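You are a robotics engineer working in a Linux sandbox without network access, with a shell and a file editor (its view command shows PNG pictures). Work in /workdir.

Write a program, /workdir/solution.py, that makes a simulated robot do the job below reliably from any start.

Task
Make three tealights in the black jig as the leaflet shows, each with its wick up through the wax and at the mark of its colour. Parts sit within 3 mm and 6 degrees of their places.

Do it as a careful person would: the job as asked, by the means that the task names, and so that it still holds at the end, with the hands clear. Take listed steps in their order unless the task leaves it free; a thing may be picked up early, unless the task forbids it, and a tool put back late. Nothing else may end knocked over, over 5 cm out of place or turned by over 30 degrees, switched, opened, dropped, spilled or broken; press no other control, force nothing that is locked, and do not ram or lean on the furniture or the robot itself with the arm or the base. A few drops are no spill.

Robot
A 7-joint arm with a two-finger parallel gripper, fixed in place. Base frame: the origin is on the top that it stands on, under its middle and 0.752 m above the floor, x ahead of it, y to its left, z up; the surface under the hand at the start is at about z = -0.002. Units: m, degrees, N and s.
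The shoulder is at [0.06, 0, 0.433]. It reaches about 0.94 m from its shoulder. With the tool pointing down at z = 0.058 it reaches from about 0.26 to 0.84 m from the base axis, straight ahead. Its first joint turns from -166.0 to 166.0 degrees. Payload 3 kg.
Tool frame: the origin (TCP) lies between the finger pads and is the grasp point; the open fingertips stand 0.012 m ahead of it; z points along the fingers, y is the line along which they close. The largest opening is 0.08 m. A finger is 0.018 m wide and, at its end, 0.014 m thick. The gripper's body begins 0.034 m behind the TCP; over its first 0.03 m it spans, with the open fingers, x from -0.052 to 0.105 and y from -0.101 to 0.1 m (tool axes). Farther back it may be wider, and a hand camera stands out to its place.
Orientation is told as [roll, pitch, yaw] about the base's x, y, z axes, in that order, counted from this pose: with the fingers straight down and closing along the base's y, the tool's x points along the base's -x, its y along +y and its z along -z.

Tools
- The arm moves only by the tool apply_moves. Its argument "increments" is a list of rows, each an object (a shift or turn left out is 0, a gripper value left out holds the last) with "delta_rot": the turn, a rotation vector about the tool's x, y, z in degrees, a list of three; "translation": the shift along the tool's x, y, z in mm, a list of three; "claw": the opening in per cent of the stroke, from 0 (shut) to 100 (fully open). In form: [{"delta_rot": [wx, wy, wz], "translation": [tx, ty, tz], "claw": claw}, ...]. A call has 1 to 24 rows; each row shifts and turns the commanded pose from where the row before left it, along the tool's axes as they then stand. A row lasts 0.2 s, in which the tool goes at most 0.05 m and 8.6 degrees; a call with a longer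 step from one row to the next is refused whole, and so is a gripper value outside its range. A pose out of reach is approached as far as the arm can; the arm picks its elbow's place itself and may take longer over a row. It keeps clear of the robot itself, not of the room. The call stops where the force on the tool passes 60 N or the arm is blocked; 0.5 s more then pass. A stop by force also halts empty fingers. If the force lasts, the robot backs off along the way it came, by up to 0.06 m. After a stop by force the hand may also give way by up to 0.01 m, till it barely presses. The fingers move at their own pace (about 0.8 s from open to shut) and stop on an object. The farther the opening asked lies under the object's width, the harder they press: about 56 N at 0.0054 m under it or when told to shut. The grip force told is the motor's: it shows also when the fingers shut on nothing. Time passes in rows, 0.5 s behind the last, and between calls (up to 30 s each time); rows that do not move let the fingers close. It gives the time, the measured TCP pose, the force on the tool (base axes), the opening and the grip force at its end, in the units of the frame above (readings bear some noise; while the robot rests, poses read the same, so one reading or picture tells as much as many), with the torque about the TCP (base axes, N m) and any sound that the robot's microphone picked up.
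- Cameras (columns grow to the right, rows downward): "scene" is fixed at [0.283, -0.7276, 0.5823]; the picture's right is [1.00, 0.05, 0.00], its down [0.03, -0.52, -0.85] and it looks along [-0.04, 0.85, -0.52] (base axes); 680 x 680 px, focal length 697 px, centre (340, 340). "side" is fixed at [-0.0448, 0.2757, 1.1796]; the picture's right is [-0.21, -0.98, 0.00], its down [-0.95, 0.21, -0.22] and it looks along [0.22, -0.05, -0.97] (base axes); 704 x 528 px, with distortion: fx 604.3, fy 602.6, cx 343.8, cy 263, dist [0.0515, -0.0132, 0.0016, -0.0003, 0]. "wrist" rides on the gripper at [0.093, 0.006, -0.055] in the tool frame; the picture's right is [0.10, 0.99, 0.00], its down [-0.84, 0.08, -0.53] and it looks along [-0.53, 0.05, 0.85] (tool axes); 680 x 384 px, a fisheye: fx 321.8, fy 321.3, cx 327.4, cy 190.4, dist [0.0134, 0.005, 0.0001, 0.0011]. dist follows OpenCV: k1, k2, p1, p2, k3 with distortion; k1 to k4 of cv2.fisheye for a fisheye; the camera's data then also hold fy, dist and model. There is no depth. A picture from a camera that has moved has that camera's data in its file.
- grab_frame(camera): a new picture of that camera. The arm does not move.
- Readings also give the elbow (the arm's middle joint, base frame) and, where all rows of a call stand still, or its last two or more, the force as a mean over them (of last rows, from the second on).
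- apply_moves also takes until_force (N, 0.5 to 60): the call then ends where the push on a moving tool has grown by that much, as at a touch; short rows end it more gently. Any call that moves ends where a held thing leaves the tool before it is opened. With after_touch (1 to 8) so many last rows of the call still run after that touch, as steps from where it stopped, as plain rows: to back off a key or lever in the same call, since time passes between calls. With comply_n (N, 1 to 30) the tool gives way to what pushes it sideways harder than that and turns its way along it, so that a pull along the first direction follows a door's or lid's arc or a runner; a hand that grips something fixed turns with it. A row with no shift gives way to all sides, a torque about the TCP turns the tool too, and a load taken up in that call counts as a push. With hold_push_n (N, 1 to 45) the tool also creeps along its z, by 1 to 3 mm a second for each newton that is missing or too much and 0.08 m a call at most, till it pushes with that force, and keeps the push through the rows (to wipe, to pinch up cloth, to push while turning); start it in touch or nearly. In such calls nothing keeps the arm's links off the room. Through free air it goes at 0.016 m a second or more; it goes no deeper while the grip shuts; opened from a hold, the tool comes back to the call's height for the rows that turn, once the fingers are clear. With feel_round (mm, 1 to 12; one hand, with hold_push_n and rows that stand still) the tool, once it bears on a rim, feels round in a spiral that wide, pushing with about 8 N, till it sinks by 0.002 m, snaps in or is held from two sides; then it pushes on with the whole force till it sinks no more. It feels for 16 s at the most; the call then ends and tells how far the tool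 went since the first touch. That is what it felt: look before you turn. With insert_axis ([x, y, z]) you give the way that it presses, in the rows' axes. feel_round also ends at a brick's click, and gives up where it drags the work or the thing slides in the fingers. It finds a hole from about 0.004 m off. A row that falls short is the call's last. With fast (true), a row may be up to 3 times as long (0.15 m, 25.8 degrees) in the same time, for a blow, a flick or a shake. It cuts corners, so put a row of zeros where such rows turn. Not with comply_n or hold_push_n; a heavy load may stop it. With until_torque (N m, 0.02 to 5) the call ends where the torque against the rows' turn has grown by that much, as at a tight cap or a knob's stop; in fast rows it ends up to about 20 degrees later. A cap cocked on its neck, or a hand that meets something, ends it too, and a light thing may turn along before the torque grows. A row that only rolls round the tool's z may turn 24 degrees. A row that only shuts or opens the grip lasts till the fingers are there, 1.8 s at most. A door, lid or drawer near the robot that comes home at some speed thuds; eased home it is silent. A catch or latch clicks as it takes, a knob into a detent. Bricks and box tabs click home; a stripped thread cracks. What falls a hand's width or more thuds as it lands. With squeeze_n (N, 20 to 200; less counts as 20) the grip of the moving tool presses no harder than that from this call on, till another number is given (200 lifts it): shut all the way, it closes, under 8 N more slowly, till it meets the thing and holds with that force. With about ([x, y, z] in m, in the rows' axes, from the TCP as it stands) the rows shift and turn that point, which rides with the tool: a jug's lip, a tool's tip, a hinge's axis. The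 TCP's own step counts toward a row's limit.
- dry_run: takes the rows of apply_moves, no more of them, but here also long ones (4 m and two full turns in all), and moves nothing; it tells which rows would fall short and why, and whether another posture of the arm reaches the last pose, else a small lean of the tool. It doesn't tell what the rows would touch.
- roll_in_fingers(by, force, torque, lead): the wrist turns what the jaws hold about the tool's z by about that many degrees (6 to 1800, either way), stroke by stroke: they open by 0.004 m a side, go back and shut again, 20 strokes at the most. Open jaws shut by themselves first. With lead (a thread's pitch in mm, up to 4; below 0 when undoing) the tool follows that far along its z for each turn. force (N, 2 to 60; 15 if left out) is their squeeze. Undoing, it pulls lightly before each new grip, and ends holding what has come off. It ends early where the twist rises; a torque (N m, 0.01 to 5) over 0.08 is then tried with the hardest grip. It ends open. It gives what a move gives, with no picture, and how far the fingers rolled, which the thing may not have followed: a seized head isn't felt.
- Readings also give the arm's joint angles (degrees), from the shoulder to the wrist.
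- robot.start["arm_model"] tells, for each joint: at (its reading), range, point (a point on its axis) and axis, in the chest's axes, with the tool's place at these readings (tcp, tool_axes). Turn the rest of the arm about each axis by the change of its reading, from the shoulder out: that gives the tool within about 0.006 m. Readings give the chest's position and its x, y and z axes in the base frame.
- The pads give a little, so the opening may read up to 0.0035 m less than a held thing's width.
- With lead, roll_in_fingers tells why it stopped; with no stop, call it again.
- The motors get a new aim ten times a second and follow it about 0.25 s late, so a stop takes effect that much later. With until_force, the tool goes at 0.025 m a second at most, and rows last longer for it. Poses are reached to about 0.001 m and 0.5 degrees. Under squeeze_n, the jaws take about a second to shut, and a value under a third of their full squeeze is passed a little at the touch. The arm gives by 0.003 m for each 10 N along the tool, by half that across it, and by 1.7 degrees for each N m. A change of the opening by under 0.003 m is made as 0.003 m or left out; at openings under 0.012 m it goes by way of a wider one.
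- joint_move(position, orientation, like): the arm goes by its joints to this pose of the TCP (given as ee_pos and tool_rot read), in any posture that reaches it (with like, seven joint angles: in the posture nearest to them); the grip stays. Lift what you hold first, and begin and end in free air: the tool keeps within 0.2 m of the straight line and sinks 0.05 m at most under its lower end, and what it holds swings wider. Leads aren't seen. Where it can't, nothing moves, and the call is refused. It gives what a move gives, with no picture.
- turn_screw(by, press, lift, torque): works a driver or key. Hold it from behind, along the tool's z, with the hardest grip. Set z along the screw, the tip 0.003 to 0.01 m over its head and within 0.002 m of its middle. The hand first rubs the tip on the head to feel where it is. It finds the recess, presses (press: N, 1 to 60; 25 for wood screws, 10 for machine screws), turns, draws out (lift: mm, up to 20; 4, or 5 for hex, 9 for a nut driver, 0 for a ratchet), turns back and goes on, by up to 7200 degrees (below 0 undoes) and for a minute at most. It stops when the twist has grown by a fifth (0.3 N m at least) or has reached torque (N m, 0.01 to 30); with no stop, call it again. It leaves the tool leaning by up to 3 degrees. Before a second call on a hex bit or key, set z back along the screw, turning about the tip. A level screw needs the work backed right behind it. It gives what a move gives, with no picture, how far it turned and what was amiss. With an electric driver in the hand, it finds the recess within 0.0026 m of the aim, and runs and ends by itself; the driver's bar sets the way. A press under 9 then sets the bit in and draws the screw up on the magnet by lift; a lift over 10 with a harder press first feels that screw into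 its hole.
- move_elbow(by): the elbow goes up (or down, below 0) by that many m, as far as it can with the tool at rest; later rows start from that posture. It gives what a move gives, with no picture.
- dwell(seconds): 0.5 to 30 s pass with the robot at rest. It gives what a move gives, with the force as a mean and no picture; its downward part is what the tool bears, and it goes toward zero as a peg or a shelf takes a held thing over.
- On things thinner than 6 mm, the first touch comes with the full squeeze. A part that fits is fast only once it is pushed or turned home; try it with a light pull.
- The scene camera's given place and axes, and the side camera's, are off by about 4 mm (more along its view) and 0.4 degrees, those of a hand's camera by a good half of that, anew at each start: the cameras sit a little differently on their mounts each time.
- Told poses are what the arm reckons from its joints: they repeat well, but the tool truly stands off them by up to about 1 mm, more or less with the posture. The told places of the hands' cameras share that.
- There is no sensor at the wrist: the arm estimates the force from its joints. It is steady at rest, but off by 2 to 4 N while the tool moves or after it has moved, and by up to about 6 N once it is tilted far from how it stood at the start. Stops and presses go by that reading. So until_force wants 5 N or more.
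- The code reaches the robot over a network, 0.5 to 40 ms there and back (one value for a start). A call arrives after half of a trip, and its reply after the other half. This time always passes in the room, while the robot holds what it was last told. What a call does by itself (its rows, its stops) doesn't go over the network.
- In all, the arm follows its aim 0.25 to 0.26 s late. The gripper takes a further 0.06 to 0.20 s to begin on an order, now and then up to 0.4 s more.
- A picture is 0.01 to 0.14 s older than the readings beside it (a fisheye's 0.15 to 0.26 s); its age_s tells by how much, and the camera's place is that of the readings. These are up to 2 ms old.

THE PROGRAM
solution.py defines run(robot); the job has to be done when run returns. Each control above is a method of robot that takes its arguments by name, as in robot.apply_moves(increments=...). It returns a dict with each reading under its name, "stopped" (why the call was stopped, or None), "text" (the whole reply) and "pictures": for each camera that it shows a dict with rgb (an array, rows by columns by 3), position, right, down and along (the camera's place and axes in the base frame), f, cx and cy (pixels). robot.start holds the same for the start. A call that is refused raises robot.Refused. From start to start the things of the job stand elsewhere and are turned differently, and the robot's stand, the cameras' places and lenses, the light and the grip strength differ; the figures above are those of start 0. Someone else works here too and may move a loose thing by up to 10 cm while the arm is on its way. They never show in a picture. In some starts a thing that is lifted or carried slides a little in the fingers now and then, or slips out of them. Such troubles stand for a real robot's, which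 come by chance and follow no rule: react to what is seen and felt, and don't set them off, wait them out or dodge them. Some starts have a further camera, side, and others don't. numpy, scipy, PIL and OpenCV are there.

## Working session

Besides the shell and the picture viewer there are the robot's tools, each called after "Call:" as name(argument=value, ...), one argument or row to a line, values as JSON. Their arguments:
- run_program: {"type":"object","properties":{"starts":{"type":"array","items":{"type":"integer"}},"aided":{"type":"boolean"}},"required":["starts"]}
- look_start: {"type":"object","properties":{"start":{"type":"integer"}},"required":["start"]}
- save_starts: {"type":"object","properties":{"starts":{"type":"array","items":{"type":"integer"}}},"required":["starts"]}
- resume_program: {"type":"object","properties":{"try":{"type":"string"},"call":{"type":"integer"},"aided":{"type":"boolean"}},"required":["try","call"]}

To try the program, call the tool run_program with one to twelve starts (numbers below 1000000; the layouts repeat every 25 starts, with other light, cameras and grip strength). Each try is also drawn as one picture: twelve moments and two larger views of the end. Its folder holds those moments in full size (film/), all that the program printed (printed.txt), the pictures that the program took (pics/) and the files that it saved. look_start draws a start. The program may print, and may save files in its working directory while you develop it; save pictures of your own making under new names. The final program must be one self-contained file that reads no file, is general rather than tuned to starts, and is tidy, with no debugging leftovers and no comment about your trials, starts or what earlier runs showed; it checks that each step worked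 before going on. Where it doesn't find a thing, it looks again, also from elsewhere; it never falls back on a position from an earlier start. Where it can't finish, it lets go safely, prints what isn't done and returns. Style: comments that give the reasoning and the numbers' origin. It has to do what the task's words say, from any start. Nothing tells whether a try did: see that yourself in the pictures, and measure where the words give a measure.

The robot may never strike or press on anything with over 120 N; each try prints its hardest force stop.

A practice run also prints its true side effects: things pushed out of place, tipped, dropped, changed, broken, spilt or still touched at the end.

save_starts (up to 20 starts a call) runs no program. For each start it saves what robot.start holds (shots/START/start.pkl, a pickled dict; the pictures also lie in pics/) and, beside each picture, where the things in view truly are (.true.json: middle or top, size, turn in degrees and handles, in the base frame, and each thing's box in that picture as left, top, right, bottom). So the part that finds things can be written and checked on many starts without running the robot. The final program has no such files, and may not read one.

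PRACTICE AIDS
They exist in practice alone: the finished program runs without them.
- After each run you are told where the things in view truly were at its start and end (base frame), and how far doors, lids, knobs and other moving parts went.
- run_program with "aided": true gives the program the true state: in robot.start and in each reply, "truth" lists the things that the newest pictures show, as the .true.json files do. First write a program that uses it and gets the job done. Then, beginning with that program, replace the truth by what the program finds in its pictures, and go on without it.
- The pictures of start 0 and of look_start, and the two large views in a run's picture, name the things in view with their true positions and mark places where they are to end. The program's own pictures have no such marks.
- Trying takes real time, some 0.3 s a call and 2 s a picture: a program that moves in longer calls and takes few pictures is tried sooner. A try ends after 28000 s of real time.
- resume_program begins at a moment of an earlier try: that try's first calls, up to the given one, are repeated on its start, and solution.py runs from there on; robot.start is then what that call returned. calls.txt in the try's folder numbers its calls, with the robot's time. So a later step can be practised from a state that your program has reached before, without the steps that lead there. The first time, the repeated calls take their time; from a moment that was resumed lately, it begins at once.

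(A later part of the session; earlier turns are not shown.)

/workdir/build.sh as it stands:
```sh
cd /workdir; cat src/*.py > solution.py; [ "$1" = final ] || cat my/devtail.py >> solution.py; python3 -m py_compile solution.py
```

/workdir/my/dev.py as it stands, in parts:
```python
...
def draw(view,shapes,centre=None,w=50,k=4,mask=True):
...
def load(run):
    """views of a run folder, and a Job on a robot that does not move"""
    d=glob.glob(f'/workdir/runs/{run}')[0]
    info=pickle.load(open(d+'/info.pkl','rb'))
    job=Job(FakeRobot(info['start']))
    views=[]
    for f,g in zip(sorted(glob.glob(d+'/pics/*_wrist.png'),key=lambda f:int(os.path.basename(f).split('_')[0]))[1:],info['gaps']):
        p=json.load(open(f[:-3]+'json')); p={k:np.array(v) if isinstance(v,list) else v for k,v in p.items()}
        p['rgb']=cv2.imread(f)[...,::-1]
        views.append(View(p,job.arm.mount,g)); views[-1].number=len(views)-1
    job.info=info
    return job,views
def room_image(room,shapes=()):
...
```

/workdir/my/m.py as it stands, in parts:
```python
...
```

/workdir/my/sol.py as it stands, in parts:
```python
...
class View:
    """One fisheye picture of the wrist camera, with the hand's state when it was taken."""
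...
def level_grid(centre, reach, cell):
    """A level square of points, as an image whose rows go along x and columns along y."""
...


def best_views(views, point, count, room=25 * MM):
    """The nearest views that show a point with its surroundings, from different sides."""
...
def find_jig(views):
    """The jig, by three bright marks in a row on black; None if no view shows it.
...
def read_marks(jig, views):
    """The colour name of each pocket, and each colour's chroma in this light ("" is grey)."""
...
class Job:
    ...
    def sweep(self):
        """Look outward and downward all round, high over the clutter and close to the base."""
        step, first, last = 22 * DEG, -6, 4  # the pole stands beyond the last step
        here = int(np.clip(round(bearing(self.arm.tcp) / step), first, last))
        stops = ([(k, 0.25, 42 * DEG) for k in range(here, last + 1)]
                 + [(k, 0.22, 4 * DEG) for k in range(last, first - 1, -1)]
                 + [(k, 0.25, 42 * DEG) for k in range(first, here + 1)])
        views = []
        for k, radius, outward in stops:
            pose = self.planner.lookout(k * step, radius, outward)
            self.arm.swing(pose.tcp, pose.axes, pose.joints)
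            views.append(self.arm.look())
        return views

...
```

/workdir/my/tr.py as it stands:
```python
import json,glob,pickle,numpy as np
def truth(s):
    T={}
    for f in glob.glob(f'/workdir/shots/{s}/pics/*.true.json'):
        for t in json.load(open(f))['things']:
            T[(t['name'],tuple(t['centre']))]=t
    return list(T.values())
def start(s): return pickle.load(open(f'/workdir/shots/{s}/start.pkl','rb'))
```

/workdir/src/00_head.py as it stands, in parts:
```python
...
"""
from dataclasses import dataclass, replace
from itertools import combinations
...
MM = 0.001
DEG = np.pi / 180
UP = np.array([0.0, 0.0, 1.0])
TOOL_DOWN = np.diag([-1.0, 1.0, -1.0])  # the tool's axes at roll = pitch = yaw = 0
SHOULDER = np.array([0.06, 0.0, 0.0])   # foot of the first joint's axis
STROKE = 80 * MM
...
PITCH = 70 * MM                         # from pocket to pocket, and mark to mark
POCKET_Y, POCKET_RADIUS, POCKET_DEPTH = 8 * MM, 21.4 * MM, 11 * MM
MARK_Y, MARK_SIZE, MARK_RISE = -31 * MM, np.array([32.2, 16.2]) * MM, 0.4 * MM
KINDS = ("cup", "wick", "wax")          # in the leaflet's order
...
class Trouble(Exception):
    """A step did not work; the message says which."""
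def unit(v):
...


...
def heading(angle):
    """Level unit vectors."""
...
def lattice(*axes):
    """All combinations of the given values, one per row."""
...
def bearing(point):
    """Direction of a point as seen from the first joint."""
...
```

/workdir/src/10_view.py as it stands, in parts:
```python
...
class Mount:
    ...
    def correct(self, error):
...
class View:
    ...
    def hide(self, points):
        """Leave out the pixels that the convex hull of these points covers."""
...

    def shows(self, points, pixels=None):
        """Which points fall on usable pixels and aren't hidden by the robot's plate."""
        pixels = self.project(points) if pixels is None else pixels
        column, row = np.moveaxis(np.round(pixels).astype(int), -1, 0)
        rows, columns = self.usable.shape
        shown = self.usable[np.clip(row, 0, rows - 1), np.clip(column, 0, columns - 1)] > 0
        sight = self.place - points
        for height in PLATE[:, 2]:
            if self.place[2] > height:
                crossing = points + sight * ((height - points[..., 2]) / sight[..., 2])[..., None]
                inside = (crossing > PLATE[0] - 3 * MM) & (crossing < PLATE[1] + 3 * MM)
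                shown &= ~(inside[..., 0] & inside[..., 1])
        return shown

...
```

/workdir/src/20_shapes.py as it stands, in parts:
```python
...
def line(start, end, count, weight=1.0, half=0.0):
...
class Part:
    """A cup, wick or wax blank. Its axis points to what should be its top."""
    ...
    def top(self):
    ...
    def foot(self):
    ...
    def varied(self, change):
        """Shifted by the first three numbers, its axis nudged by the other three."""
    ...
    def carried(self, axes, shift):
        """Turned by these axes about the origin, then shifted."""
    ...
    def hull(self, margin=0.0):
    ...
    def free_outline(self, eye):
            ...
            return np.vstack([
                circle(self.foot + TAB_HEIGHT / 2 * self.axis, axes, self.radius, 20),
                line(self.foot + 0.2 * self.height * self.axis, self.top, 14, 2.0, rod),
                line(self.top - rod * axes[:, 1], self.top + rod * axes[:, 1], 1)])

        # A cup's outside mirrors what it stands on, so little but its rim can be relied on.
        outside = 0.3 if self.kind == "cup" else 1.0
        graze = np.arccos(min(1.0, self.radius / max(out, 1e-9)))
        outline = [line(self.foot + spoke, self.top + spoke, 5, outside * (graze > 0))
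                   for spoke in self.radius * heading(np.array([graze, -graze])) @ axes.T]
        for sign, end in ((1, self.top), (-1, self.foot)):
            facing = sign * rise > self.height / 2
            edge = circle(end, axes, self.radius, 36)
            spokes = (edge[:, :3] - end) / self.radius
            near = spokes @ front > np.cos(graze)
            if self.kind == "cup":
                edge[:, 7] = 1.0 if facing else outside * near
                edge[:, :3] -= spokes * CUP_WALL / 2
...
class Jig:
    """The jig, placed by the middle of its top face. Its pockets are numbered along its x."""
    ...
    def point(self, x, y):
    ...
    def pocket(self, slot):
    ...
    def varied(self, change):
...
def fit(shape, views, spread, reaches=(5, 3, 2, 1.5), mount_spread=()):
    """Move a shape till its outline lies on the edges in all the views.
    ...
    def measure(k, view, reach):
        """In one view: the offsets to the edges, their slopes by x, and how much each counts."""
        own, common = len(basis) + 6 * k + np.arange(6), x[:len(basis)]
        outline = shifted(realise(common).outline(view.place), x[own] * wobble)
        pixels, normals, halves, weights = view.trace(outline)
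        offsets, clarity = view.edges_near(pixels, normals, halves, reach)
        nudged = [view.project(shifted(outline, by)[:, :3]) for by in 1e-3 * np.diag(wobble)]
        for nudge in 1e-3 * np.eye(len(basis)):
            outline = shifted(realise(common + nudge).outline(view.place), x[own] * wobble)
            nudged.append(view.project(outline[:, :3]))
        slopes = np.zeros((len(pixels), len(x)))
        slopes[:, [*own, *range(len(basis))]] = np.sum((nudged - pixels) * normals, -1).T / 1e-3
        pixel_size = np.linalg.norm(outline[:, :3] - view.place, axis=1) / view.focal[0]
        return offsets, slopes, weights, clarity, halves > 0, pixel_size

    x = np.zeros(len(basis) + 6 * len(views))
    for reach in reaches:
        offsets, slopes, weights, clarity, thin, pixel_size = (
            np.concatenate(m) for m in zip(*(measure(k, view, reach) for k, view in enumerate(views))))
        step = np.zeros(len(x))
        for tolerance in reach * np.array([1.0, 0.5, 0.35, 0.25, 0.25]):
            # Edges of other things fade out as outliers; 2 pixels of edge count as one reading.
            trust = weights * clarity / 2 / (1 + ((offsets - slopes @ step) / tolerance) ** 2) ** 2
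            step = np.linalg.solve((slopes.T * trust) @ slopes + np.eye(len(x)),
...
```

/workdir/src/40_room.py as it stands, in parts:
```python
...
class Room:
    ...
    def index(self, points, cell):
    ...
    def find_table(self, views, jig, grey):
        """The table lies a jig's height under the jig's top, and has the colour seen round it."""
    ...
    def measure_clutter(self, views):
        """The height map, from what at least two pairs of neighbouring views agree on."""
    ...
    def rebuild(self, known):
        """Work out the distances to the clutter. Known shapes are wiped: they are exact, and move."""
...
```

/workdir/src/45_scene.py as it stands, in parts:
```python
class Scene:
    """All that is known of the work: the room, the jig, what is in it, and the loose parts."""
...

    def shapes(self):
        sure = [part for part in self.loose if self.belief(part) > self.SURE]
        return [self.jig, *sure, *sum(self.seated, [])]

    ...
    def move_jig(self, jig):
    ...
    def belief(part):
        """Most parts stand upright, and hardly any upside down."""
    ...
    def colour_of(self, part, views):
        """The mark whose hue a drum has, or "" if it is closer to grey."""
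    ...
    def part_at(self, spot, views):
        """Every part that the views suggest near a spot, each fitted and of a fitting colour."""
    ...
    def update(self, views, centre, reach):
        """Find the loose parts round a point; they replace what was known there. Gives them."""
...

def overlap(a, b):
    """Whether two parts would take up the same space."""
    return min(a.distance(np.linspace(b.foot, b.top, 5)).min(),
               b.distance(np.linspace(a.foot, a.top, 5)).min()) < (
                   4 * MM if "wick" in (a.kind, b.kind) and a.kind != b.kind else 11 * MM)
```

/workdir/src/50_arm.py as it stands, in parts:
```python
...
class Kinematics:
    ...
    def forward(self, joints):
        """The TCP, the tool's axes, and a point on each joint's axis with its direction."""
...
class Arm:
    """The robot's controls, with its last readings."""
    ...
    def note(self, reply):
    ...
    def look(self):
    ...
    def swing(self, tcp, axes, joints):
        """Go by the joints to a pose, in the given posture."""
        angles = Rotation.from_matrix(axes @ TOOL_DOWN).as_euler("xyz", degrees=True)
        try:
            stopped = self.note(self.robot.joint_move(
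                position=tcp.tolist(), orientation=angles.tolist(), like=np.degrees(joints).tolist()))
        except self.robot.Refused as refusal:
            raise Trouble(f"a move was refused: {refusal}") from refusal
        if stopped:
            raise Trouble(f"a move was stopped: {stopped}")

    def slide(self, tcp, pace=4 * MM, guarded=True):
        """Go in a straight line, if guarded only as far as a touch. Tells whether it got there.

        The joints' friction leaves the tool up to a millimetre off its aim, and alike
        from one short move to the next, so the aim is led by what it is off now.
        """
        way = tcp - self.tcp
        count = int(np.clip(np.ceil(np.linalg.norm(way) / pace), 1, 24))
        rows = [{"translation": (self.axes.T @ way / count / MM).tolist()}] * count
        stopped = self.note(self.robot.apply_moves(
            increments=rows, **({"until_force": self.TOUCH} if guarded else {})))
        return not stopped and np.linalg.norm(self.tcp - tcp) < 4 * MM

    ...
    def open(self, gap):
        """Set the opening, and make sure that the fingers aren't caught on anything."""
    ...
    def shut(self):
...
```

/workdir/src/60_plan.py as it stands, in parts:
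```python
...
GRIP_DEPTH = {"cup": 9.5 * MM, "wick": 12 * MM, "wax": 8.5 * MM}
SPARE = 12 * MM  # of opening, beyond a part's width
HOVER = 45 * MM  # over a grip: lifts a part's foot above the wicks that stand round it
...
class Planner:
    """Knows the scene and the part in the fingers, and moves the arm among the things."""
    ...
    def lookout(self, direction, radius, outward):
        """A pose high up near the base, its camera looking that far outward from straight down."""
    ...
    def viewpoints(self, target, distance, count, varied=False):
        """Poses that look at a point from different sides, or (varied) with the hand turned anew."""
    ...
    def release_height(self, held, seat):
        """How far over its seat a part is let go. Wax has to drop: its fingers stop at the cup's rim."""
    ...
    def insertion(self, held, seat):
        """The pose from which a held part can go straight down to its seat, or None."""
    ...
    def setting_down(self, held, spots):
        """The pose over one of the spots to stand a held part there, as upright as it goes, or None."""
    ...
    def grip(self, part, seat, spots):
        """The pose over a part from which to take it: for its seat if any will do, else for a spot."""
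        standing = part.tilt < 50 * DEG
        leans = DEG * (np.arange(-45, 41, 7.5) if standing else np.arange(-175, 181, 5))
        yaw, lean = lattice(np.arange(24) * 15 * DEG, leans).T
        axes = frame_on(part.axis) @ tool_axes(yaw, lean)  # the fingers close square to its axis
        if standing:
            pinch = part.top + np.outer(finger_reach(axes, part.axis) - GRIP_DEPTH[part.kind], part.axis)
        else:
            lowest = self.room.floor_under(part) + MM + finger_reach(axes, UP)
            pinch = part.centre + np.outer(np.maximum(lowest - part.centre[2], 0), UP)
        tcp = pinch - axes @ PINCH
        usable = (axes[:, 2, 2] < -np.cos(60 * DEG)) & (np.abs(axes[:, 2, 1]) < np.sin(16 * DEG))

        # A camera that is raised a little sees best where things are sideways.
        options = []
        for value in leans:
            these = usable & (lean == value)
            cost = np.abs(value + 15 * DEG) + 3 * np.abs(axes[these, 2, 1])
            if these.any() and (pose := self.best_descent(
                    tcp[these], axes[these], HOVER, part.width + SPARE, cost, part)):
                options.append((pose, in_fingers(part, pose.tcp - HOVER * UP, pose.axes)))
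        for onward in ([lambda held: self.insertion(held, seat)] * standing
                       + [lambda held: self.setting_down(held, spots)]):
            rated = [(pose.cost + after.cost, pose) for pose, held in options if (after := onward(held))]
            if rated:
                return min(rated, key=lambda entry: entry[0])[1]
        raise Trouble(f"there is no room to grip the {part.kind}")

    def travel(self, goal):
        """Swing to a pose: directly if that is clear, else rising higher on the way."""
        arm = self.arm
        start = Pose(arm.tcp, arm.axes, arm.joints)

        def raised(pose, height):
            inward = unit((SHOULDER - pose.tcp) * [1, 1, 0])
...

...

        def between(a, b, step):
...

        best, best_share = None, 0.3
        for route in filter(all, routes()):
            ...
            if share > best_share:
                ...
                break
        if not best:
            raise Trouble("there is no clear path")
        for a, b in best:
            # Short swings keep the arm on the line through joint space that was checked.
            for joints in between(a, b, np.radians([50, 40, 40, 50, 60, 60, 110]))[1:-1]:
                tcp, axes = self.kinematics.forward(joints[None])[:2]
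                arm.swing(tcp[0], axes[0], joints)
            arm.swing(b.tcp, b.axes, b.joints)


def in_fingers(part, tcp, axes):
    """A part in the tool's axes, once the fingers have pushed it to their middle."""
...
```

```bash
cd /workdir; python3 - <<'E'
p='/workdir/src/10_view.py';t=open(p).read()
t=t.replace('''    def shows(self, points''','''    def without(self, parts):
        """This view, less what these parts hide."""
        view = copy(self)
        view.usable = self.usable.copy()
        for part in parts:
            view.hide(part.hull(1.5 * MM))
        return view

    def shows(self, points''')
open(p,'w').write(t)
p='/workdir/src/00_head.py';t=open(p).read()
t=t.replace('from dataclasses','from copy import copy\nfrom dataclasses')
open(p,'w').write(t)
E
cat > src/70_job.py <<'E'
# ---------------------------------------------------------------------------------
# The job
# ---------------------------------------------------------------------------------

class Job:
    TRIES = 8  # for each part; standing one up takes one or two

    def __init__(self, robot):
        self.arm, self.scene = Arm(robot), Scene()
        self.planner = Planner(self.arm, self.scene)
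        self.last_seen = self.arm.tcp  # where a search for a lost part begins
        self.misplaced = [None] * 3    # in each pocket, a part to take up again

    # Looking

    def in_hand(self, view):
        """The held part, if any, where it is in a view."""
        held = self.planner.held
        return [held.carried(view.tool, view.tcp)] if held else []

    def look_round(self, target, distance, count, varied=False):
        """Views of a point from several sides; from farther off if there is no room near it."""
        if not self.planner.held and self.arm.gap > 3 * MM:
            self.arm.shut()  # open fingers hide much
        views = []
        for factor in (1, 1.35, 1.8):
            for pose in self.planner.viewpoints(target, factor * distance, count - len(views), varied):
                if self.travel(pose):
                    view = self.arm.look()
                    views.append(view.without(self.in_hand(view)))
            if len(views) >= min(count, 3):
                break
        return views

    def sweep(self):
        """Look outward and downward all round, high over the clutter and close to the base."""
        step, first, last = 22 * DEG, -6, 4  # the pole stands beyond the last step
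        here = int(np.clip(round(bearing(self.arm.tcp) / step), first, last))
        stops = ([(k, 0.25, 42 * DEG) for k in range(here, last + 1)]
                 + [(k, 0.22, 4 * DEG) for k in range(last, first - 1, -1)]
                 + [(k, 0.25, 42 * DEG) for k in range(first, here + 1)])
        views = []
        for k, radius, outward in stops:
            pose = self.planner.lookout(k * step, radius, outward)
            if pose and self.arm.swing(pose.tcp, pose.axes, pose.joints):
                views.append(self.arm.look())
        return views

    def survey(self):
        """Find the jig, calibrate the camera on it, map the room and find the parts roughly."""
        scene = self.scene
        self.arm.shut()
        wide = self.sweep()
        scene.jig = find_jig(wide) or find_jig(wide := self.sweep())
        if not scene.jig:
            raise Trouble("the jig is nowhere to be seen")
        scene.map_room(wide)
        # Turning the hand tells the camera's errors from the jig's; two distances give the scale.
        close = (self.look_round(scene.jig.centre, 0.27, 4, varied=True)
                 + self.look_round(scene.jig.centre, 0.15, 6, varied=True))
        scene.jig = fit(find_jig(close) or scene.jig, close, [0.01] * 3 + [0.05, 0.05],
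                        (9, 6, 4, 3, 2, 1.5), [2 * MM, 2 * MM, 4 * MM] + [0.25 * DEG] * 3)
        log("jig", scene.jig, self.arm.mount.error * 1e3, len(close))
        scene.map_room(wide)
        scene.update(wide + close, SHOULDER, 0.9)

    def follow_jig(self, views):
        """Measure the jig again, and look for it from higher up if it has been moved."""
        scene = self.scene
        for distance in (0.25, 0.35, None):
            if len(views) >= 2:
                clear = [view.without(sum(scene.seated, [])) for view in views]
                jig = fit(scene.jig, clear, [3 * MM, 3 * MM, MM, 0.05, 0], (7, 5, 3, 2, 1.5))
                if jig.match > 0.55:
                    return scene.move_jig(jig)
            if distance:
                views = self.look_round(scene.jig.centre, distance, 3)
                if jig := find_jig(views):
                    scene.move_jig(Jig(np.array([*jig.centre[:2], scene.jig.centre[2]]),
                                       jig.yaw, scene.jig.scale))
        raise Trouble("the jig is lost")

    def locate(self, seat):
        """A loose part for a seat, freshly measured from close by."""
        scene, room = self.scene, self.scene.room

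        def wanted(parts):
            return [p for p in parts if (p.kind, p.colour) == (seat.kind, seat.colour)]

        places = level_grid(np.array([*self.last_seen[:2], room.table]), 1.6, 0.18).reshape(-1, 3)
        places = places[room.on_table[room.index(places, room.FINE)] & (room.distance(places + 0.06 * UP) > 0)
                        & (np.linalg.norm(places - SHOULDER, axis=1) < 0.9)]
        places = sorted(places, key=lambda place: np.linalg.norm(place - self.last_seen))
        for _ in range(len(places) + 12):
            if rough := max(wanted(scene.loose), key=scene.belief, default=None):
                found = scene.update(self.look_round(rough.centre, 0.18, 3), rough.centre, 0.14)
                for part in wanted(found):
                    if scene.belief(part) > scene.SURE and np.linalg.norm(part.centre - rough.centre) < 0.04:
                        return part
            elif places:
                place = places.pop(0)
                scene.update(self.look_round(place, 0.28, 3), place, 0.2)
        raise Trouble(f"no {seat.colour} {seat.kind} was found")

    def measure_held(self, view):
        """Where the part is in the fingers now. It may have slid or swung between the pads."""
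        before = self.in_hand(view)[0]
        x, y, z = view.tool.T
        swing = np.cross(y, before.axis)
        spread = block_diag(np.array([x, 0.5 * y, z]) * MM, 1.5 * DEG * swing)
        fits = [fit(before.varied(np.concatenate([drop * MM * UP, angle * DEG * swing])), [view], spread)
                for drop, angle in lattice([0, -4, -8], [0, -12, 12])]
        now = max(fits, key=lambda part: part.evidence * (1.15 if part is fits[0] else 1))
        self.planner.held = now.carried(view.tool.T, -view.tool.T @ view.tcp)
        log_held(view, before, now)
        return now

    def check(self, slot, count):
        """Look at a pocket that should hold that many parts, and keep those that sit right."""
        scene = self.scene
        before = scene.jig.centre
        views = self.look_round(scene.jig.pocket(slot), 0.16, 3)
        self.follow_jig(views)
        if np.linalg.norm(scene.jig.centre - before) > 10 * MM:
            views = self.look_round(scene.jig.pocket(slot), 0.16, 3)
        self.misplaced[slot] = scene.read_pocket(slot, count, views)

    # Handling

    def travel(self, pose):
        arrived = self.planner.travel(pose)
        self.feel_grip()
        return arrived

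    def feel_grip(self):
        """Make sure that the fingers still hold what they should."""
        held = self.planner.held
        if held and not 0.3 * MM < self.arm.gap > held.width - 4 * MM:
            self.planner.held, self.last_seen = None, self.arm.tcp
            raise Trouble(f"the {held.kind} slipped out of the fingers")

    def pick(self, part, seat):
        arm, scene = self.arm, self.scene
        self.last_seen = part.centre
        over = self.planner.grip(part, seat, scene.free_spots(part.kind))
        log_pose("grip", part, over)
        if not self.travel(over):
            raise Trouble(f"the {part.kind} can't be reached")
        arm.open(part.width + SPARE)
        seen = fit(part, [arm.look()], [1.5 * MM, 1.5 * MM, 0.5 * MM, 0, 0, 0], (8, 5, 3, 2, 1.5))
        log_part("pre", seen)
        if seen.match < 0.3 or np.linalg.norm(seen.centre - part.centre) > 4 * MM:
            raise Trouble(f"the {part.kind} has been moved")
        goal = over.tcp - HOVER * UP + seen.centre - part.centre
        if arm.slide(goal + (GRIP_DEPTH[part.kind] + 3 * MM) * UP):
            arm.slide(goal, 1.5 * MM)
        if np.linalg.norm(arm.tcp - goal) > 3 * MM:
            arm.rise(HOVER)
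            raise Trouble(f"the fingers met something on their way to the {part.kind}")
        arm.shut()
        log("gap", arm.gap * 1e3, part.width * 1e3, (arm.tcp - goal) * 1e3)
        if not max(0.3 * MM, part.width - 4 * MM) < arm.gap < part.width + 2 * MM:
            self.let_go(part.width)
            raise Trouble(f"the fingers missed the {part.kind}")
        self.planner.held = in_fingers(seen, arm.tcp, arm.axes)
        scene.loose = [other for other in scene.loose if other is not part]
        arm.rise(HOVER)
        self.feel_grip()
        self.measure_held(arm.look())

    def let_go(self, width):
        arm = self.arm
        self.planner.held, self.last_seen = None, arm.tcp
        if not arm.open(width + SPARE):
            arm.open(arm.gap - 4 * MM)  # they spread against something, and mustn't lift it
        arm.rise(HOVER)

    def sight_seat(self, slot):
        """The held part and its seat from one picture, so that the errors of both cancel."""
        scene, view = self.scene, self.arm.look()
        part = self.measure_held(view)
        view = view.without([part])
        jig = fit(scene.jig, [view.without(sum(scene.seated, []))], [2 * MM, 2 * MM, 0.7 * MM, 0.01, 0],
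                  (7, 5, 3, 2, 1.5))
        log("sight jig", (jig.centre - scene.jig.centre) * 1e3, round(jig.match, 2))
        if jig.match < 0.45:
            self.follow_jig([])
            raise Trouble("the jig has been moved")
        seat = scene.seat(part.kind, slot, jig)
        if part.kind != "cup":
            expected = scene.seat("cup", slot, jig)
            cup = fit(expected, [view], [0.5 * MM, 0.5 * MM, 0, 0, 0, 0], (4, 2.5, 1.5))
            log("sight cup", (cup.centre - expected.centre) * 1e3, round(cup.match, 2))
            seat.centre += cup.centre - expected.centre
        return part, seat

    def insert(self, slot, over):
        """Lower the held part into its pocket. Tells whether it was let go there."""
        arm, scene = self.arm, self.scene
        log_pose("insert", None, over)
        if not self.travel(over):
            raise Trouble("the jig can't be reached")
        part, seat = self.sight_seat(slot)
        if part.tilt > 2.5 * DEG or np.linalg.norm((part.foot - seat.foot)[:2]) > 6 * MM:
            return False
        # The first thing to pass is the wick's tip, the cup's rim or the pocket's edge.
        entry = max([seat.mouth[0][2]] + [other.top[2] for other in scene.seated[slot]]) - seat.foot[2]
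        arm.slide(arm.tcp + seat.foot - part.foot + (entry + 9 * MM) * UP)
        part, seat = self.sight_seat(slot)
        seated = arm.tcp + seat.foot - part.foot
        release = self.planner.release_height(self.planner.held, seat)
        for height in (entry + 5 * MM, entry + 2 * MM, seat.mouth[0][2] - seat.foot[2] + MM, release):
            arrived = arm.slide(seated + height * UP, 1.5 * MM)
            log("down", round(height * 1e3, 1), (arm.tcp - seated - height * UP) * 1e3, arrived)
            if not arrived:
                break
        self.feel_grip()
        if arm.tcp[2] > seated[2] + release + 3 * MM:
            arm.rise(over.tcp[2] - arm.tcp[2])
            return False
        log_look(self, "before release", part.kind, slot)
        self.let_go(part.width)
        return True

    def set_down(self):
        """Stand the held part on a free spot."""
        arm, held = self.arm, self.planner.held
        over = self.planner.setting_down(held, self.scene.free_spots(held.kind))
        log_pose("stage", None, over)
        if not over or not self.travel(over):
            raise Trouble(f"there is no room to set the {held.kind} down")
        arm.slide(over.tcp - (HOVER - 8 * MM) * UP)
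        arm.slide(over.tcp - (HOVER + MM) * UP, MM)
        part = held.carried(arm.axes, arm.tcp)
        self.let_go(held.width)
        self.scene.loose.append(replace(part, match=1.0, evidence=1.0))

    def advance(self, slot):
        """One try at getting the next part into a pocket."""
        scene, planner = self.scene, self.planner
        count = len(scene.seated[slot])
        if not planner.held:
            seat = scene.seat(KINDS[count], slot)
            part, self.misplaced[slot] = self.misplaced[slot], None
            self.pick(part or self.locate(seat), seat)
        for _ in range(4):
            over = planner.insertion(planner.held, scene.seat(KINDS[count], slot))
            if over and self.insert(slot, over):
                return self.check(slot, count + 1)
        return self.set_down()

    def work(self):
        self.survey()
        for count in range(len(KINDS)):
            for slot, stack in enumerate(self.scene.seated):
                for _ in range(self.TRIES):
                    if len(self.scene.seated[slot]) != count:
                        break
                    try:
                        log("== advance", KINDS[count], slot)
                        self.advance(slot)
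                    except Trouble as trouble:
                        log("TROUBLE", trouble)
                if self.planner.held:
                    self.set_down()

    def withdraw(self):
        self.travel(self.planner.lookout(bearing(self.scene.jig.centre), 0.3, 20 * DEG))
        self.arm.open(STROKE)


def run(robot):
    job = Job(robot)
    try:
        job.work()
    except Trouble as trouble:
        print(f"Stopped: {trouble}.")
    job.withdraw()
    print([len(stack) for stack in job.scene.seated])
E
python3 - <<'E'
p='/workdir/src/45_scene.py';t=open(p).read()
t=t.replace('''    def shapes(self):''','''    def map_room(self, views):
        self.colours, self.tints = read_marks(self.jig, best_views(views, self.jig.centre, 4))
        self.room.find_table(views, self.jig, self.tints[""])
        self.room.measure_clutter(views)
        self.room.rebuild(self.shapes())

    def shapes(self):''')
t=t.replace('''

def overlap(a, b):''','''
    def read_pocket(self, slot, count, views):
        """Note which of that many parts sit right in a pocket. Gives the first that doesn't, if it shows."""
        self.seated[slot] = []
        for kind in KINDS[:count]:
            seat = self.seat(kind, slot)
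            if kind == "wick" and count == len(KINDS):
                seat.mouth = self.seat("wax", slot).top, 0.0
            spread = [1.5 * MM] * 3 + [2 * DEG] * 3
            part = max((fit(replace(seat, centre=seat.centre + rise * MM * UP), views, spread)
                        for rise in (0, 5, 10)), key=lambda fitted: fitted.evidence)
            if kind == "wax":
                part.colour = self.colour_of(part, views)
            log_part(f"check {slot} off {(part.centre - seat.centre) * 1e3}", part)
            # A little inside the 3 mm and 6 degrees that are allowed.
            if not (part.match > 0.35 and part.colour == seat.colour and part.tilt < 5 * DEG
                    and np.linalg.norm(part.centre - seat.centre) < 2.7 * MM):
                others = [p for p in self.part_at(seat.centre, views) if p.kind == kind]
                part = max([part, *others], key=self.belief)
                return part if self.belief(part) > self.SURE / 2 else None
            self.seated[slot].append(part)
        return None

    def free_spots(self, kind):
        """Places to stand a part on: bare table, or for a wick the jig, which leaves room under the hand."""
        room = self.room
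        radius, angle = lattice(np.arange(0.3, 0.62, 0.03), np.arange(-120, 91, 4) * DEG).T
        spots = SHOULDER + radius[:, None] * heading(angle) + room.table * UP
        around = spots + 35 * MM * heading(np.arange(8) * np.pi / 4)[:, None]
        spots = spots[(room.bare & room.on_table)[room.index(around, room.FINE)].all(0)]
        free = np.min([room.distance(spots + 50 * MM * UP)] + [s.distance(spots) for s in self.shapes()], 0)
        near = np.linalg.norm(spots - self.jig.centre, axis=1)
        on_jig = [self.jig.point(side * PITCH / 2, -27 * MM) for side in (-1, 1)] * (kind == "wick")
        return np.array([*on_jig, *spots[np.argsort(near / 5 - np.minimum(free, 0.12))[:2]]])


def overlap(a, b):''')
open(p,'w').write(t)

p='/workdir/src/50_arm.py';t=open(p).read()
a=t.index('        """Go by the joints to a pose');b=t.index('    def slide(')
t=t[:a]+'''        """Go by the joints to a pose, in the given posture. Tells whether it got there."""
        angles = Rotation.from_matrix(axes @ TOOL_DOWN).as_euler("xyz", degrees=True)
        try:
            return not self.note(self.robot.joint_move(
                position=tcp.tolist(), orientation=angles.tolist(), like=np.degrees(joints).tolist()))
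        except self.robot.Refused:
            return False

'''+t[b:]
open(p,'w').write(t)
p='/workdir/src/60_plan.py';t=open(p).read()
t=t.replace('''        if not best:
            raise Trouble("there is no clear path")
        for a, b in best:
            # Short swings keep the arm on the line through joint space that was checked.
            for joints in between(a, b, np.radians([50, 40, 40, 50, 60, 60, 110]))[1:-1]:
                tcp, axes = self.kinematics.forward(joints[None])[:2]
                arm.swing(tcp[0], axes[0], joints)
            arm.swing(b.tcp, b.axes, b.joints)
''','''        stops = []
        for a, b in best:
            # Short swings keep the arm on the line through joint space that was checked.
            joints = between(a, b, np.radians([50, 40, 40, 50, 60, 60, 110]))[1:-1]
            stops += [*zip(*self.kinematics.forward(joints)[:2], joints), (b.tcp, b.axes, b.joints)]
        return bool(stops) and all(arm.swing(*stop) for stop in stops)
''').replace('best, best_share = None, 0.3','best, best_share = [], 0.3').replace('''"""Swing to a pose: directly if that is clear, else rising higher on the way."""''','''"""Swing to a pose, directly if that is clear, else rising on the way. Tells whether it got there."""''')
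open(p,'w').write(t)
E
cat > my/devtail.py <<'E'

import time as _time, traceback as _tb, pickle as _pk
_f=open('log.txt','w')
np.set_printoptions(linewidth=200,suppress=True,precision=1)
_S=dict(truth=[],calls=0,clock=0,force=None)
def log(*a): print(f"[{_S['calls']} p{len(_gaps)-1}]",*a,file=_f,flush=True)
_gaps=[];_truths=[];_rec=[]
_NAME={'cup':'candle cup','wick':'waxed wick','wax':'wax blank','jig':'wicking jig'}
def _true(kind,c):
    T=[t for t in _S['truth'] if t['name'].endswith(_NAME[kind])]
    if not T: return ''
    t=min(T,key=lambda t:np.linalg.norm(t['centre']-c))
    return f"ERR {(c-t['centre'])*1e3} true tilt {t['tilt']}"
def log_part(tag,p):
    log(tag,p.colour,p.kind,p.centre*1e3,f"tilt {p.tilt/DEG:.1f} m{p.match:.2f} ev{p.evidence*1e3:.0f}",_true(p.kind,p.centre))
    _rec.append((tag,len(_gaps)-1,dict(p.__dict__)))
def log_held(view,before,now):
    _rec.append(('heldbefore',len(_gaps)-1,dict(before.__dict__)))
    log_part(f"held moved {view.tool.T@(now.centre-before.centre)*1e3} {np.degrees(view.tool.T@np.cross(before.axis,now.axis))[1]:.1f}",now)
def log_pose(tag,p,pose):
    if p: log_part(tag,p)
    if pose: log(tag,'pose',pose.tcp*1e3,Rotation.from_matrix(pose.axes@TOOL_DOWN).as_euler('ZYX',degrees=True),np.degrees(pose.joints).round(),f'cost {pose.cost:.2f}')
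def log_look(job,tag,kind,slot): pass
_look=Arm.look
def _l(self):
    v=_look(self); v.number=len(_gaps); _gaps.append(self.gap); _truths.append(_S['truth']); return v
Arm.look=_l
_update=Scene.update
def _u(self,views,centre,reach):
    k=_update(self,views,centre,reach)
    log('update',centre*1e3,reach,[v.number for v in views][-3:])
    for p in k[:14]: log_part(f'    b{self.belief(p)*1e3:.0f}',p)
    return k
Scene.update=_u
class _Spy:
    def __init__(s,r): s._r=r; s.start=r.start; s.Refused=r.Refused
    def __getattr__(s,n):
        def call(**k):
            try: r=getattr(s._r,n)(**k)
            except s.Refused as e: log('REFUSED',n,e,k if n=='joint_move' else ''); raise
            _S['calls']+=1
            if n=='grab_frame': _S['truth']=r.get('truth',[])
            if r.get('stopped'): log('STOPPED',n,r['stopped'],r.get('contact_force'))
            for key in r:
                if 'sound' in key or 'hear' in key: log('SOUND',key,r[key])
            return r
        return call
_init=Job.__init__
def _i(self,robot): _init(self,robot); _S['job']=self
Job.__init__=_i
_run=run
def run(robot):
    t=_time.process_time()
    try: _run(_Spy(robot))
    except Exception: log(_tb.format_exc()); print('CRASH',_tb.format_exc()[-200:])
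    log('cpu',_time.process_time()-t)
    d=dict(robot.start); d['pictures']={'wrist':{k:v for k,v in d['pictures']['wrist'].items() if k!='rgb'}}
    sc=_S['job'].scene
    _pk.dump(dict(gaps=_gaps,start=d,truths=_truths,rec=_rec,error=_S['job'].arm.mount.error,jig=sc.jig and sc.jig.__dict__,colours=sc.colours,tints=sc.tints,
        room={k:v for k,v in sc.room.__dict__.items() if k!='field'}),open('info.pkl','wb'))
E
sh build.sh; cat >> my/dev.py <<'E'
for _n in ('log','log_part','log_held','log_pose','log_look'): setattr(sol,_n,lambda *a:None)
E
cd my; cat > t18.py <<'E'
from dev import *
for s in (27,46):
    job,V=load(f'007_start{s}'); sc=job.scene
    j,r,e,sc.colours,sc.tints=pickle.load(open(f'/tmp/cal{s}.pkl','rb')); sc.jig=Jig(**j); sc.room.__dict__.update(r); job.arm.mount.correct(e)
    t=time.time(); sc.room.rebuild(sc.shapes()); sc.update(V,SHOULDER,.9); print(time.time()-t)
    for p in sc.loose[:12]:
        print(p.kind,p.colour,p.centre,round(p.tilt/DEG),round(sc.belief(p)*1e3),end=' ')
        if sc.belief(p)>.012:
            t=time.time()
            try:
                pose=job.planner.grip(p,sc.seat(p.kind,1),sc.free_spots(p.kind))
                print(Rotation.from_matrix(pose.axes@TOOL_DOWN).as_euler('ZYX',degrees=True).round(),np.degrees(pose.joints).round(),round(pose.cost,2),round(time.time()-t,1),end='')
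            except Trouble as e: print(e,end='')
        print()
E
python3 t18.py
```

```text
36.61065888404846
wax red [0.241 0.685 0.015] 0 124 Traceback (most recent call last):
  File "/workdir/my/t18.py", line 11, in <module>
    pose=job.planner.grip(p,sc.seat(p.kind,1),sc.free_spots(p.kind))
  File "/workdir/my/sol.py", line 1210, in grip
    for onward in ([lambda held: self.insertion(held, seat)] * standing
                   ~~~~~~~~~~~~~~~~~~~~~~~~~~~~~~~~~~~~~~~~~~^~~~~~~~~~
TypeError: can't multiply sequence by non-int of type 'numpy.bool'
```

```bash
cd /workdir/my; sed -i 's/standing = part.tilt < 50 \* DEG/standing = bool(part.tilt < 50 * DEG)/' ../src/60_plan.py; python3 t18.py
```

```text
43.29315519332886
wax red [0.241 0.685 0.015] 0 124 [75.  0.  0.] [75. 59. -0. 82. -0. 39.  0.] 0.26 1.7
cup  [0.325 0.21  0.017] 0 95 [-60.   0.   0.] [ 38.  28.   0. 160.   0.  -8.  98.] 0.26 1.6
wick  [0.303 0.702 0.023] 0 78 [75.  0.  0.] [71. 64.  0. 70. -0. 46. -4.] 0.26 1.9
wick  [0.107 0.65  0.024] 1 73 [-11.  -1.  -0.] [86. 49. -0. 99. -0. 32. 97.] 0.28 1.8
wax yellow [0.317 0.287 0.013] 37 62 [94. 22. -0.] [ 67.  32. -13. 141. -16.  26. -24.] 0.3 1.4
cup  [0.319 0.581 0.007] 0 53 [105.  -7.  -0.] [ 61.  49.   5. 106.   4.  19. -45.] 0.28 1.5
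wax green [0.148 0.269 0.012] 25 47 [-150.  -15.   13.] [  72.   25.    1.  158.    1.   17. -140.] 1.19 0.4
wick  [0.243 0.812 0.024] 0 33 [-135.   37.   -0.] [  94.   76.  -25.   63.  -10.   16. -122.] 1.68 1.5
wick  [ 0.467 -0.097  0.001] 94 23 there is no room to grip the wick
cup  [0.142 0.435 0.002] 176 19 there is no room to grip the cup
cup  [0.129 0.818 0.017] 0 16 [ 90. -22.   0.] [84. 73.  2. 61.  1. 23. -7.] 0.16 1.4
cup  [0.477 0.6   0.023] 39 13 there is no room to grip the cup
43.07232165336609
wax green [0.404 0.172 0.015] 0 135 [30. -7.  0.] [ 25.  31.   1. 156.   0. -14.  -4.] 0.17 1.6
wax red [0.337 0.226 0.015] 0 117 [-30.   0.   0.] [ 39.  28.  -0. 157.  -0.  -5.  69.] 0.26 1.6
wax yellow [0.405 0.725 0.016] 0 111 [ 30. -15.   0.] [70. 73. -7. 57. -5. 38. 42.] 0.18 1.5
wick  [0.445 0.547 0.026] 0 84 [ 60. -15.   0.] [ 53.  48.   2. 107.   1.  10.  -7.] 0.03 1.9
cup  [0.289 0.246 0.016] 0 79 [-30.   0.   0.] [ 47.  28.  -0. 160.  -0.  -8.  77.] 0.26 1.7
wick  [0.364 0.631 0.026] 0 78 [ 60. -15.   0.] [66. 52. -1. 99. -1. 15.  6.] 0.02 1.8
cup  [0.287 0.548 0.017] 0 63 [0. 0. 0.] [ 67.  44.  -0. 113.   0.  23.  67.] 0.26 1.5
cup  [0.458 0.717 0.018] 0 52 [-150.   22.   -0.] [  68.   75.  -10.   57.   -7.   30. -138.] 0.95 1.3
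wick  [ 0.221  0.668 -0.001] 98 45 [166.  43.   0.] [103.  69. -24.  76. -24.  53. -57.] 3.16 1.1
cup  [0.483 0.26  0.027] 58 19 [ 1. -8. 13.] [ 13.  38.  16. 139.   6.  -8.  17.] 2.13 2.0
wick  [ 0.483 -0.111 -0.001] 96 19 there is no room to grip the wick
cup  [ 0.495 -0.099  0.017] 63 17 there is no room to grip the cup
```

```bash
cd /workdir; sh build.sh
```

```text
(no output)
```

Call:
run_program(
  starts=[3,21],
  aided=true,
)

```text
start 3: the program ran to its end; ended at 1495 s after 1059 calls; force stops 0; side effects: none; picture: runs/008_start3/film.png
truly, at the start (base frame, m): wicking jig middle [0.493, 0.163, 0.01], turned 174.0 degrees; steel candle cup middle [0.309, -0.138, 0.02], turned 7.0 degrees; waxed wick middle [0.586, 0.453, 0.028], turned 113.0 degrees; red wax blank middle [0.621, 0.338, 0.019], turned -137.0 degrees; steel candle cup middle [0.28, -0.014, 0.02], turned -170.0 degrees; waxed wick middle [0.742, 0.287, 0.028], turned 116.0 degrees; yellow wax blank middle [0.68, 0.25, 0.019], turned -108.0 degrees; steel candle cup middle [0.319, -0.07, 0.02], turned 5.0 degrees; waxed wick middle [0.734, 0.245, 0.028], turned -121.0 degrees; green wax blank middle [0.69, 0.503, 0.019], turned 97.0 degrees; wax blank board middle [0.301, -0.091, 0.003], turned -136.0 degrees
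truly, at the end (base frame, m): wicking jig middle [0.495, 0.153, 0.01], turned 175.0 degrees; steel candle cup middle [0.31, -0.057, 0.043], turned -29.0 degrees; waxed wick middle [0.586, 0.453, 0.028], turned 113.0 degrees; red wax blank middle [0.621, 0.338, 0.019], turned -137.0 degrees; steel candle cup middle [0.427, 0.152, 0.023], turned -171.0 degrees; waxed wick middle [0.742, 0.287, 0.028], turned 116.0 degrees; yellow wax blank middle [0.68, 0.25, 0.019], turned -108.0 degrees; steel candle cup middle [0.318, -0.068, 0.02], turned 9.0 degrees; waxed wick middle [0.734, 0.245, 0.028], turned -121.0 degrees; green wax blank middle [0.69, 0.503, 0.019], turned 97.0 degrees; wax blank board middle [0.301, -0.091, 0.003], turned -136.0 degrees
[0, 0, 0]

start 21: the program ran to its end; ended at 1085 s after 788 calls; force stops 0; side effects: none; picture: runs/008_start21/film.png
truly, at the start (base frame, m): wicking jig middle [0.394, 0.358, 0.008], turned -28.0 degrees; steel candle cup middle [0.287, 0.549, 0.017], turned 92.0 degrees; waxed wick middle [0.221, 0.67, -0.001], turned 85.0 degrees; red wax blank middle [0.337, 0.227, 0.016], turned 56.0 degrees; steel candle cup middle [0.288, 0.247, 0.017], turned 20.0 degrees; waxed wick middle [0.365, 0.633, 0.026], turned 56.0 degrees; yellow wax blank middle [0.406, 0.727, 0.016], turned 32.0 degrees; steel candle cup middle [0.46, 0.719, 0.017], turned 155.0 degrees; waxed wick middle [0.446, 0.548, 0.026], turned 161.0 degrees; green wax blank middle [0.403, 0.174, 0.016], turned -141.0 degrees; mould half middle [0.142, 0.46, 0.048], turned 99.0 degrees; wax blank board middle [0.317, 0.122, 0.0], turned -101.0 degrees
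truly, at the end (base frame, m): wicking jig middle [0.394, 0.359, 0.008], turned -27.0 degrees; steel candle cup middle [0.05, 0.246, 0.007], turned -10.0 degrees; waxed wick middle [0.221, 0.67, -0.001], turned 85.0 degrees; red wax blank middle [0.337, 0.227, 0.016], turned 56.0 degrees; steel candle cup middle [0.334, 0.4, 0.023], turned 99.0 degrees; waxed wick middle [0.365, 0.633, 0.026], turned 56.0 degrees; yellow wax blank middle [0.406, 0.727, 0.016], turned 32.0 degrees; steel candle cup middle [0.463, 0.333, 0.023], turned 133.0 degrees; waxed wick middle [0.446, 0.548, 0.026], turned 161.0 degrees; green wax blank middle [0.403, 0.174, 0.016], turned -141.0 degrees; wax blank board middle [0.317, 0.122, 0.0], turned -101.0 degrees; mould half middle [0.142, 0.46, 0.048], turned 99.0 degrees; tealight leaflet middle [0.594, 0.071, 0.127], turned -95.0 degrees
[0, 0, 0]
```

```bash
cd /workdir; grep -v "     b" runs/008_start3/log.txt | head -50 | cut -c1-220
```

```text
[71 p32] jig Jig(centre=array([0.5, 0.2, 0. ]), yaw=np.float64(3.0316083346304548), scale=np.float64(0.9611852019335716), match=np.float64(0.847543537758834), evidence=np.float64(0.3001021418115659)) [-0.1  3.2  0.4 -2.9
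[71 p32] update [60.  0.  0.] 0.9 [30, 31, 32]
[71 p32] == advance cup 0
[77 p35] update [279.1 -15.8  21.4] 0.14 [33, 34, 35]
[77 p35] grip  cup [280.2 -13.8  20.3] tilt 0.0 m0.62 ev64 ERR [0.2 0.2 0.3] true tilt 0
[77 p35] grip pose [282.2 -13.8  81.8] [180.  -22.5   0. ] [  -1.   21.   -2.  167.   -2.   15. -181.] cost 0.24
[81 p36] pre  cup [279.8 -14.4  20.2] tilt 0.0 m0.73 ev57 ERR [-0.2 -0.4  0.2] true tilt 0
[84 p36] gap 36.8 37.4862228754093 [ 0.3 -0.2 -0.6]
[86 p37] held moved [-0.4  0.2 -1. ] -0.6  cup [278.5 -14.6  65.8] tilt 0.5 m0.76 ev42 ERR [-0.5 -0.6  0.8] true tilt 0
[86 p37] insert pose [557.3 148.6  90.5] [-30.  -21.9   0. ] [ 52.  42. -31. 136. -13.  -5.  73.] cost 2.29
[90 p38] held moved [ 0.9  0.3 -0.4] 0.5  cup [558.1 148.5  75.9] tilt 0.3 m0.78 ev42 ERR [-0.9  0.5  0.9] true tilt 0
[90 p38] sight jig [-1.2  0.5 -0.3] 0.82
[92 p39] held moved [-0.4  0.   0.2] -0.2  cup [558.9 147.8  42.2] tilt 0.2 m0.72 ev39 ERR [-0.1 -0.2  0.2] true tilt 0
[92 p39] sight jig [-1.2  0.3 -0.5] 0.74
[93 p39] down 15.6 [ 0.3  0.4 -0.3] True
[94 p39] down 12.6 [-0.5 -0.2  0.6] True
[95 p39] down 11.6 [0.1 0.5 0.3] True
[96 p39] STOPPED apply_moves stopped in row 8: the force on the tool changed by as much as was asked; the commanded pose now lies on the row's line, as far along as the tool got [-0.7, -0.8, -0.5]
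[96 p39] down 0.0 [ 0.6 -0.3  1.2] False
[105 p42] check 0 off [-0.6  0.3  4.2]  cup [557.5 148.   26.8] tilt 0.5 m0.87 ev75 ERR [-1.5 -0.   3.8] true tilt 0
[105 p42] == advance cup 0
[105 p42] grip  cup [557.5 148.   26.5] tilt 0.0 m0.75 ev89 ERR [-1.5 -0.   3.5] true tilt 0
[105 p42] grip pose [557.5 148.   85.6] [30.  0.  0.] [ 17.  36.   0. 129.  -0.  15. -13.] cost 0.31
[108 p43] pre  cup [556.  146.6  26.4] tilt 0.0 m0.66 ev61 ERR [-3.  -1.4  3.4] true tilt 0
[111 p43] gap 36.5 37.4862228754093 [ 0.8 -0.6 -0.4]
[113 p44] held moved [-1.2  0.4  1.4] 0.6  cup [557.  147.1  70.3] tilt 0.7 m0.57 ev28 ERR [-1.   0.1  1.3] true tilt 0
[113 p44] insert pose [557.1 148.1  90.2] [-45.   -0.6   0. ] [ 17.  35.  -1. 130.  -1.  15.  62.] cost 0.67
[115 p45] held moved [-0.6 -0.1  0.4] -1.0  cup [558.9 147.3  74.6] tilt 0.9 m0.67 ev38 ERR [-0.1  0.3  1.6] true tilt 1
[115 p45] sight jig [0.8 0.7 0.2] 0.81
[117 p46] held moved [-0.1  0.3 -0. ] -0.3  cup [558.3 148.2  41.9] tilt 1.3 m0.59 ev29 ERR [0.3 0.2 0.9] true tilt 1
[117 p46] sight jig [0.2 0.6 0.1] 0.79
[118 p46] down 15.6 [-0.  -0.  -0.4] True
[119 p46] down 12.6 [ 0.1 -0.3  0.6] True
[120 p46] down 11.6 [ 0.3 -0.4  0.2] True
[121 p46] STOPPED apply_moves stopped in row 8: the force on the tool changed by as much as was asked; the commanded pose now lies on the row's line, as far along as the tool got [0.1, -0.7, -0.3]
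[121 p46] down 0.0 [-0.2  0.1  1.9] False
[130 p49] check 0 off [-0.1  0.9  4. ]  cup [558.6 149.   26.9] tilt 0.2 m0.85 ev73 ERR [0.6 1.  3.9] true tilt 0
[130 p49] == advance cup 0
[130 p49] grip  cup [558.6 149.   26.9] tilt 0.2 m0.85 ev73 ERR [0.6 1.  3.9] true tilt 0
[130 p49] grip pose [558.7 149.   85.9] [20.6  0.2 -0. ] [ 17.  36.  -0. 129.  -0.  16.  -4.] cost 0.30
[134 p50] pre  cup [555.1 147.   26.7] tilt 0.2 m0.84 ev68 ERR [-2.9 -1.   3.7] true tilt 0
[134 p50] TROUBLE the cup has been moved
[134 p50] == advance cup 0
[141 p53] update [ 310.  -138.7   20.6] 0.14 [51, 52, 53]
[141 p53] grip  cup [ 310.1 -137.7   20. ] tilt 0.0 m0.65 ev70 ERR [ 1.1  0.3 -0. ] true tilt 0
[141 p53] grip pose [ 310.7 -138.    80.1] [150.   -7.5  -0. ] [ -29.   24.    0.  165.    0.   -1. -179.] cost 0.15
[147 p54] pre  cup [ 308.  -137.8   19.4] tilt 0.0 m0.53 ev39 ERR [-1.   0.2 -0.6] true tilt 0
[150 p54] gap 36.8 37.4862228754093 [-0.3  0.5  0.6]
[152 p55] held moved [ 0.2  0.4 -1.1] 0.5  cup [ 307.9 -137.8   65. ] tilt 0.5 m0.66 ev33 ERR [-1.1  0.2  0. ] true tilt 0
[152 p55] insert pose [558.6 147.8  89.9] [-45.  -8.   0.] [ 28.  35. -10. 131.  -8.  10.  72.] cost 1.41
```

```bash
cd /workdir; python3 - <<'E'
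p='/workdir/src/20_shapes.py';t=open(p).read()
t=t.replace('''        outline = [line(self.foot + spoke, self.top + spoke, 5, outside * (graze > 0))
                   for spoke in self.radius * heading(np.array([graze, -graze])) @ axes.T]''','''        right, left = self.radius * heading(np.array([graze, -graze])) @ axes.T
        outline = [line(self.foot + right, self.top + right, 5, outside * (graze > 0)),
                   line(self.top + left, self.foot + left, 5, outside * (graze > 0))]''')
t=t.replace('''        own, common = len(basis) + 6 * k + np.arange(6), x[:len(basis)]
''','''        (swell, *own), common = len(basis) + 7 * k + np.arange(7), x[:len(basis)]
''').replace('''        pixel_size = np.linalg''','''        # Glare and blur make a thing look larger or smaller by about half a pixel.
        slopes[:, swell] = 0.5 * (halves == 0)
        offsets -= slopes[:, swell] * x[swell]
        pixel_size = np.linalg''').replace('len(basis) + 6 * len(views)','len(basis) + 7 * len(views)')
open(p,'w').write(t)
E
sed -i 's/21.4 \* MM, 11 \* MM/21.4 * MM, 10.3 * MM/' src/00_head.py
cd my; cat >> dev.py <<'E'
def replay(run):
    job,V=load(run); I=job.info; sc=job.scene
    job.arm.mount.correct(I['error']); sc.jig=Jig(**I['jig']); sc.colours,sc.tints=I['colours'],I['tints']; sc.room.__dict__.update(I['room'])
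    return job,V
NAME={'cup':'candle cup','wick':'waxed wick','wax':'wax blank','jig':'wicking jig'}
def true_at(job,n,kind,c):
    return min([t for t in job.info['truths'][n] if t['name'].endswith(NAME[kind])],key=lambda t:np.linalg.norm(t['centre']-c),default=None)
E
python3 - <<'E'
t=open('dev.py').read()
t=t.replace('''        p=json.load(open(f[:-3]+'json')); p={k:np.array(v) if isinstance(v,list) else v for k,v in p.items()}
        p['rgb']=cv2.imread(f)[...,::-1]
        views.append(View(p,job.arm.mount,g)); views[-1].number=len(views)-1
    job.info=info
    return job,views''','''        views.append((f,g))
    job.info=info
    return job,Lazy(views,job.arm.mount)
class Lazy:
    def __init__(s,L,m): s.L,s.m=L,m
    def __len__(s): return len(s.L)
    def __getitem__(s,i):
        if isinstance(i,slice): return [s[k] for k in range(len(s.L))[i]]
        f,g=s.L[i]
        p=json.load(open(f[:-3]+'json')); p={k:np.array(v) if isinstance(v,list) else v for k,v in p.items()}
        p['rgb']=cv2.imread(f)[...,::-1]
        v=View(p,s.m,g); v.number=i; return v''')
open('dev.py','w').write(t)
E
cat > t19.py <<'E'
from dev import *
ims=[]
for run in ('008_start3','008_start21'):
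    job,V=replay(run)
    for tag,n,d in [r for r in job.info['rec'] if r[0].startswith('check')][:7]:
        p=Part(**d); T=true_at(job,n,'cup',p.centre); vs=V[n-2:n+1]
        q=fit(replace(p,centre=np.array(T['centre'])+.003*UP,axis=UP),vs,[.003]*3+[.03]*3)
        print(run,n,(q.centre-T['centre'])*1e3,round(q.tilt/DEG,1),round(q.match,2),[round(np.degrees(np.arccos(unit(v.place-q.centre)[2]))) for v in vs])
    ims.append(np.hstack([draw(v,[q],q.top,55,4) for v in vs]))
cv2.imwrite('a.png',np.vstack(ims))
E
python3 t19.py
```

```text
008_start3 42 [-1.19  -0.251  2.043] 0.3 0.87 [3, 23, 27]
008_start3 49 [0.569 0.785 2.706] 0.5 0.87 [2, 25, 28]
008_start3 237 [-0.869 -0.177  2.941] 0.6 0.83 [17, 14, 17]
008_start3 244 [0.317 0.143 2.291] 0.4 0.8 [17, 13, 18]
008_start3 251 [-0.915 -0.314  3.383] 0.3 0.85 [18, 14, 17]
008_start3 258 [-1.001 -0.792  2.837] 0.9 0.81 [17, 13, 17]
008_start3 273 [-0.655 -1.273  0.077] 0.6 0.68 [2, 26, 25]
008_start21 42 [-1.045  0.243  2.068] 0.2 0.89 [9, 25, 35]
008_start21 49 [-0.499 -0.271  1.275] 0.1 0.9 [9, 25, 35]
008_start21 56 [ 0.122 -0.491  0.829] 0.2 0.89 [8, 25, 35]
008_start21 63 [-0.405 -0.046  1.624] 0.3 0.89 [9, 25, 35]
008_start21 81 [-0.201 -0.093  1.309] 0.2 0.9 [9, 25, 35]
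008_start21 88 [-1.236  0.38   2.013] 0.2 0.89 [9, 25, 35]
008_start21 95 [-0.59  -0.051 -0.023] 0.6 0.88 [9, 25, 35]
```

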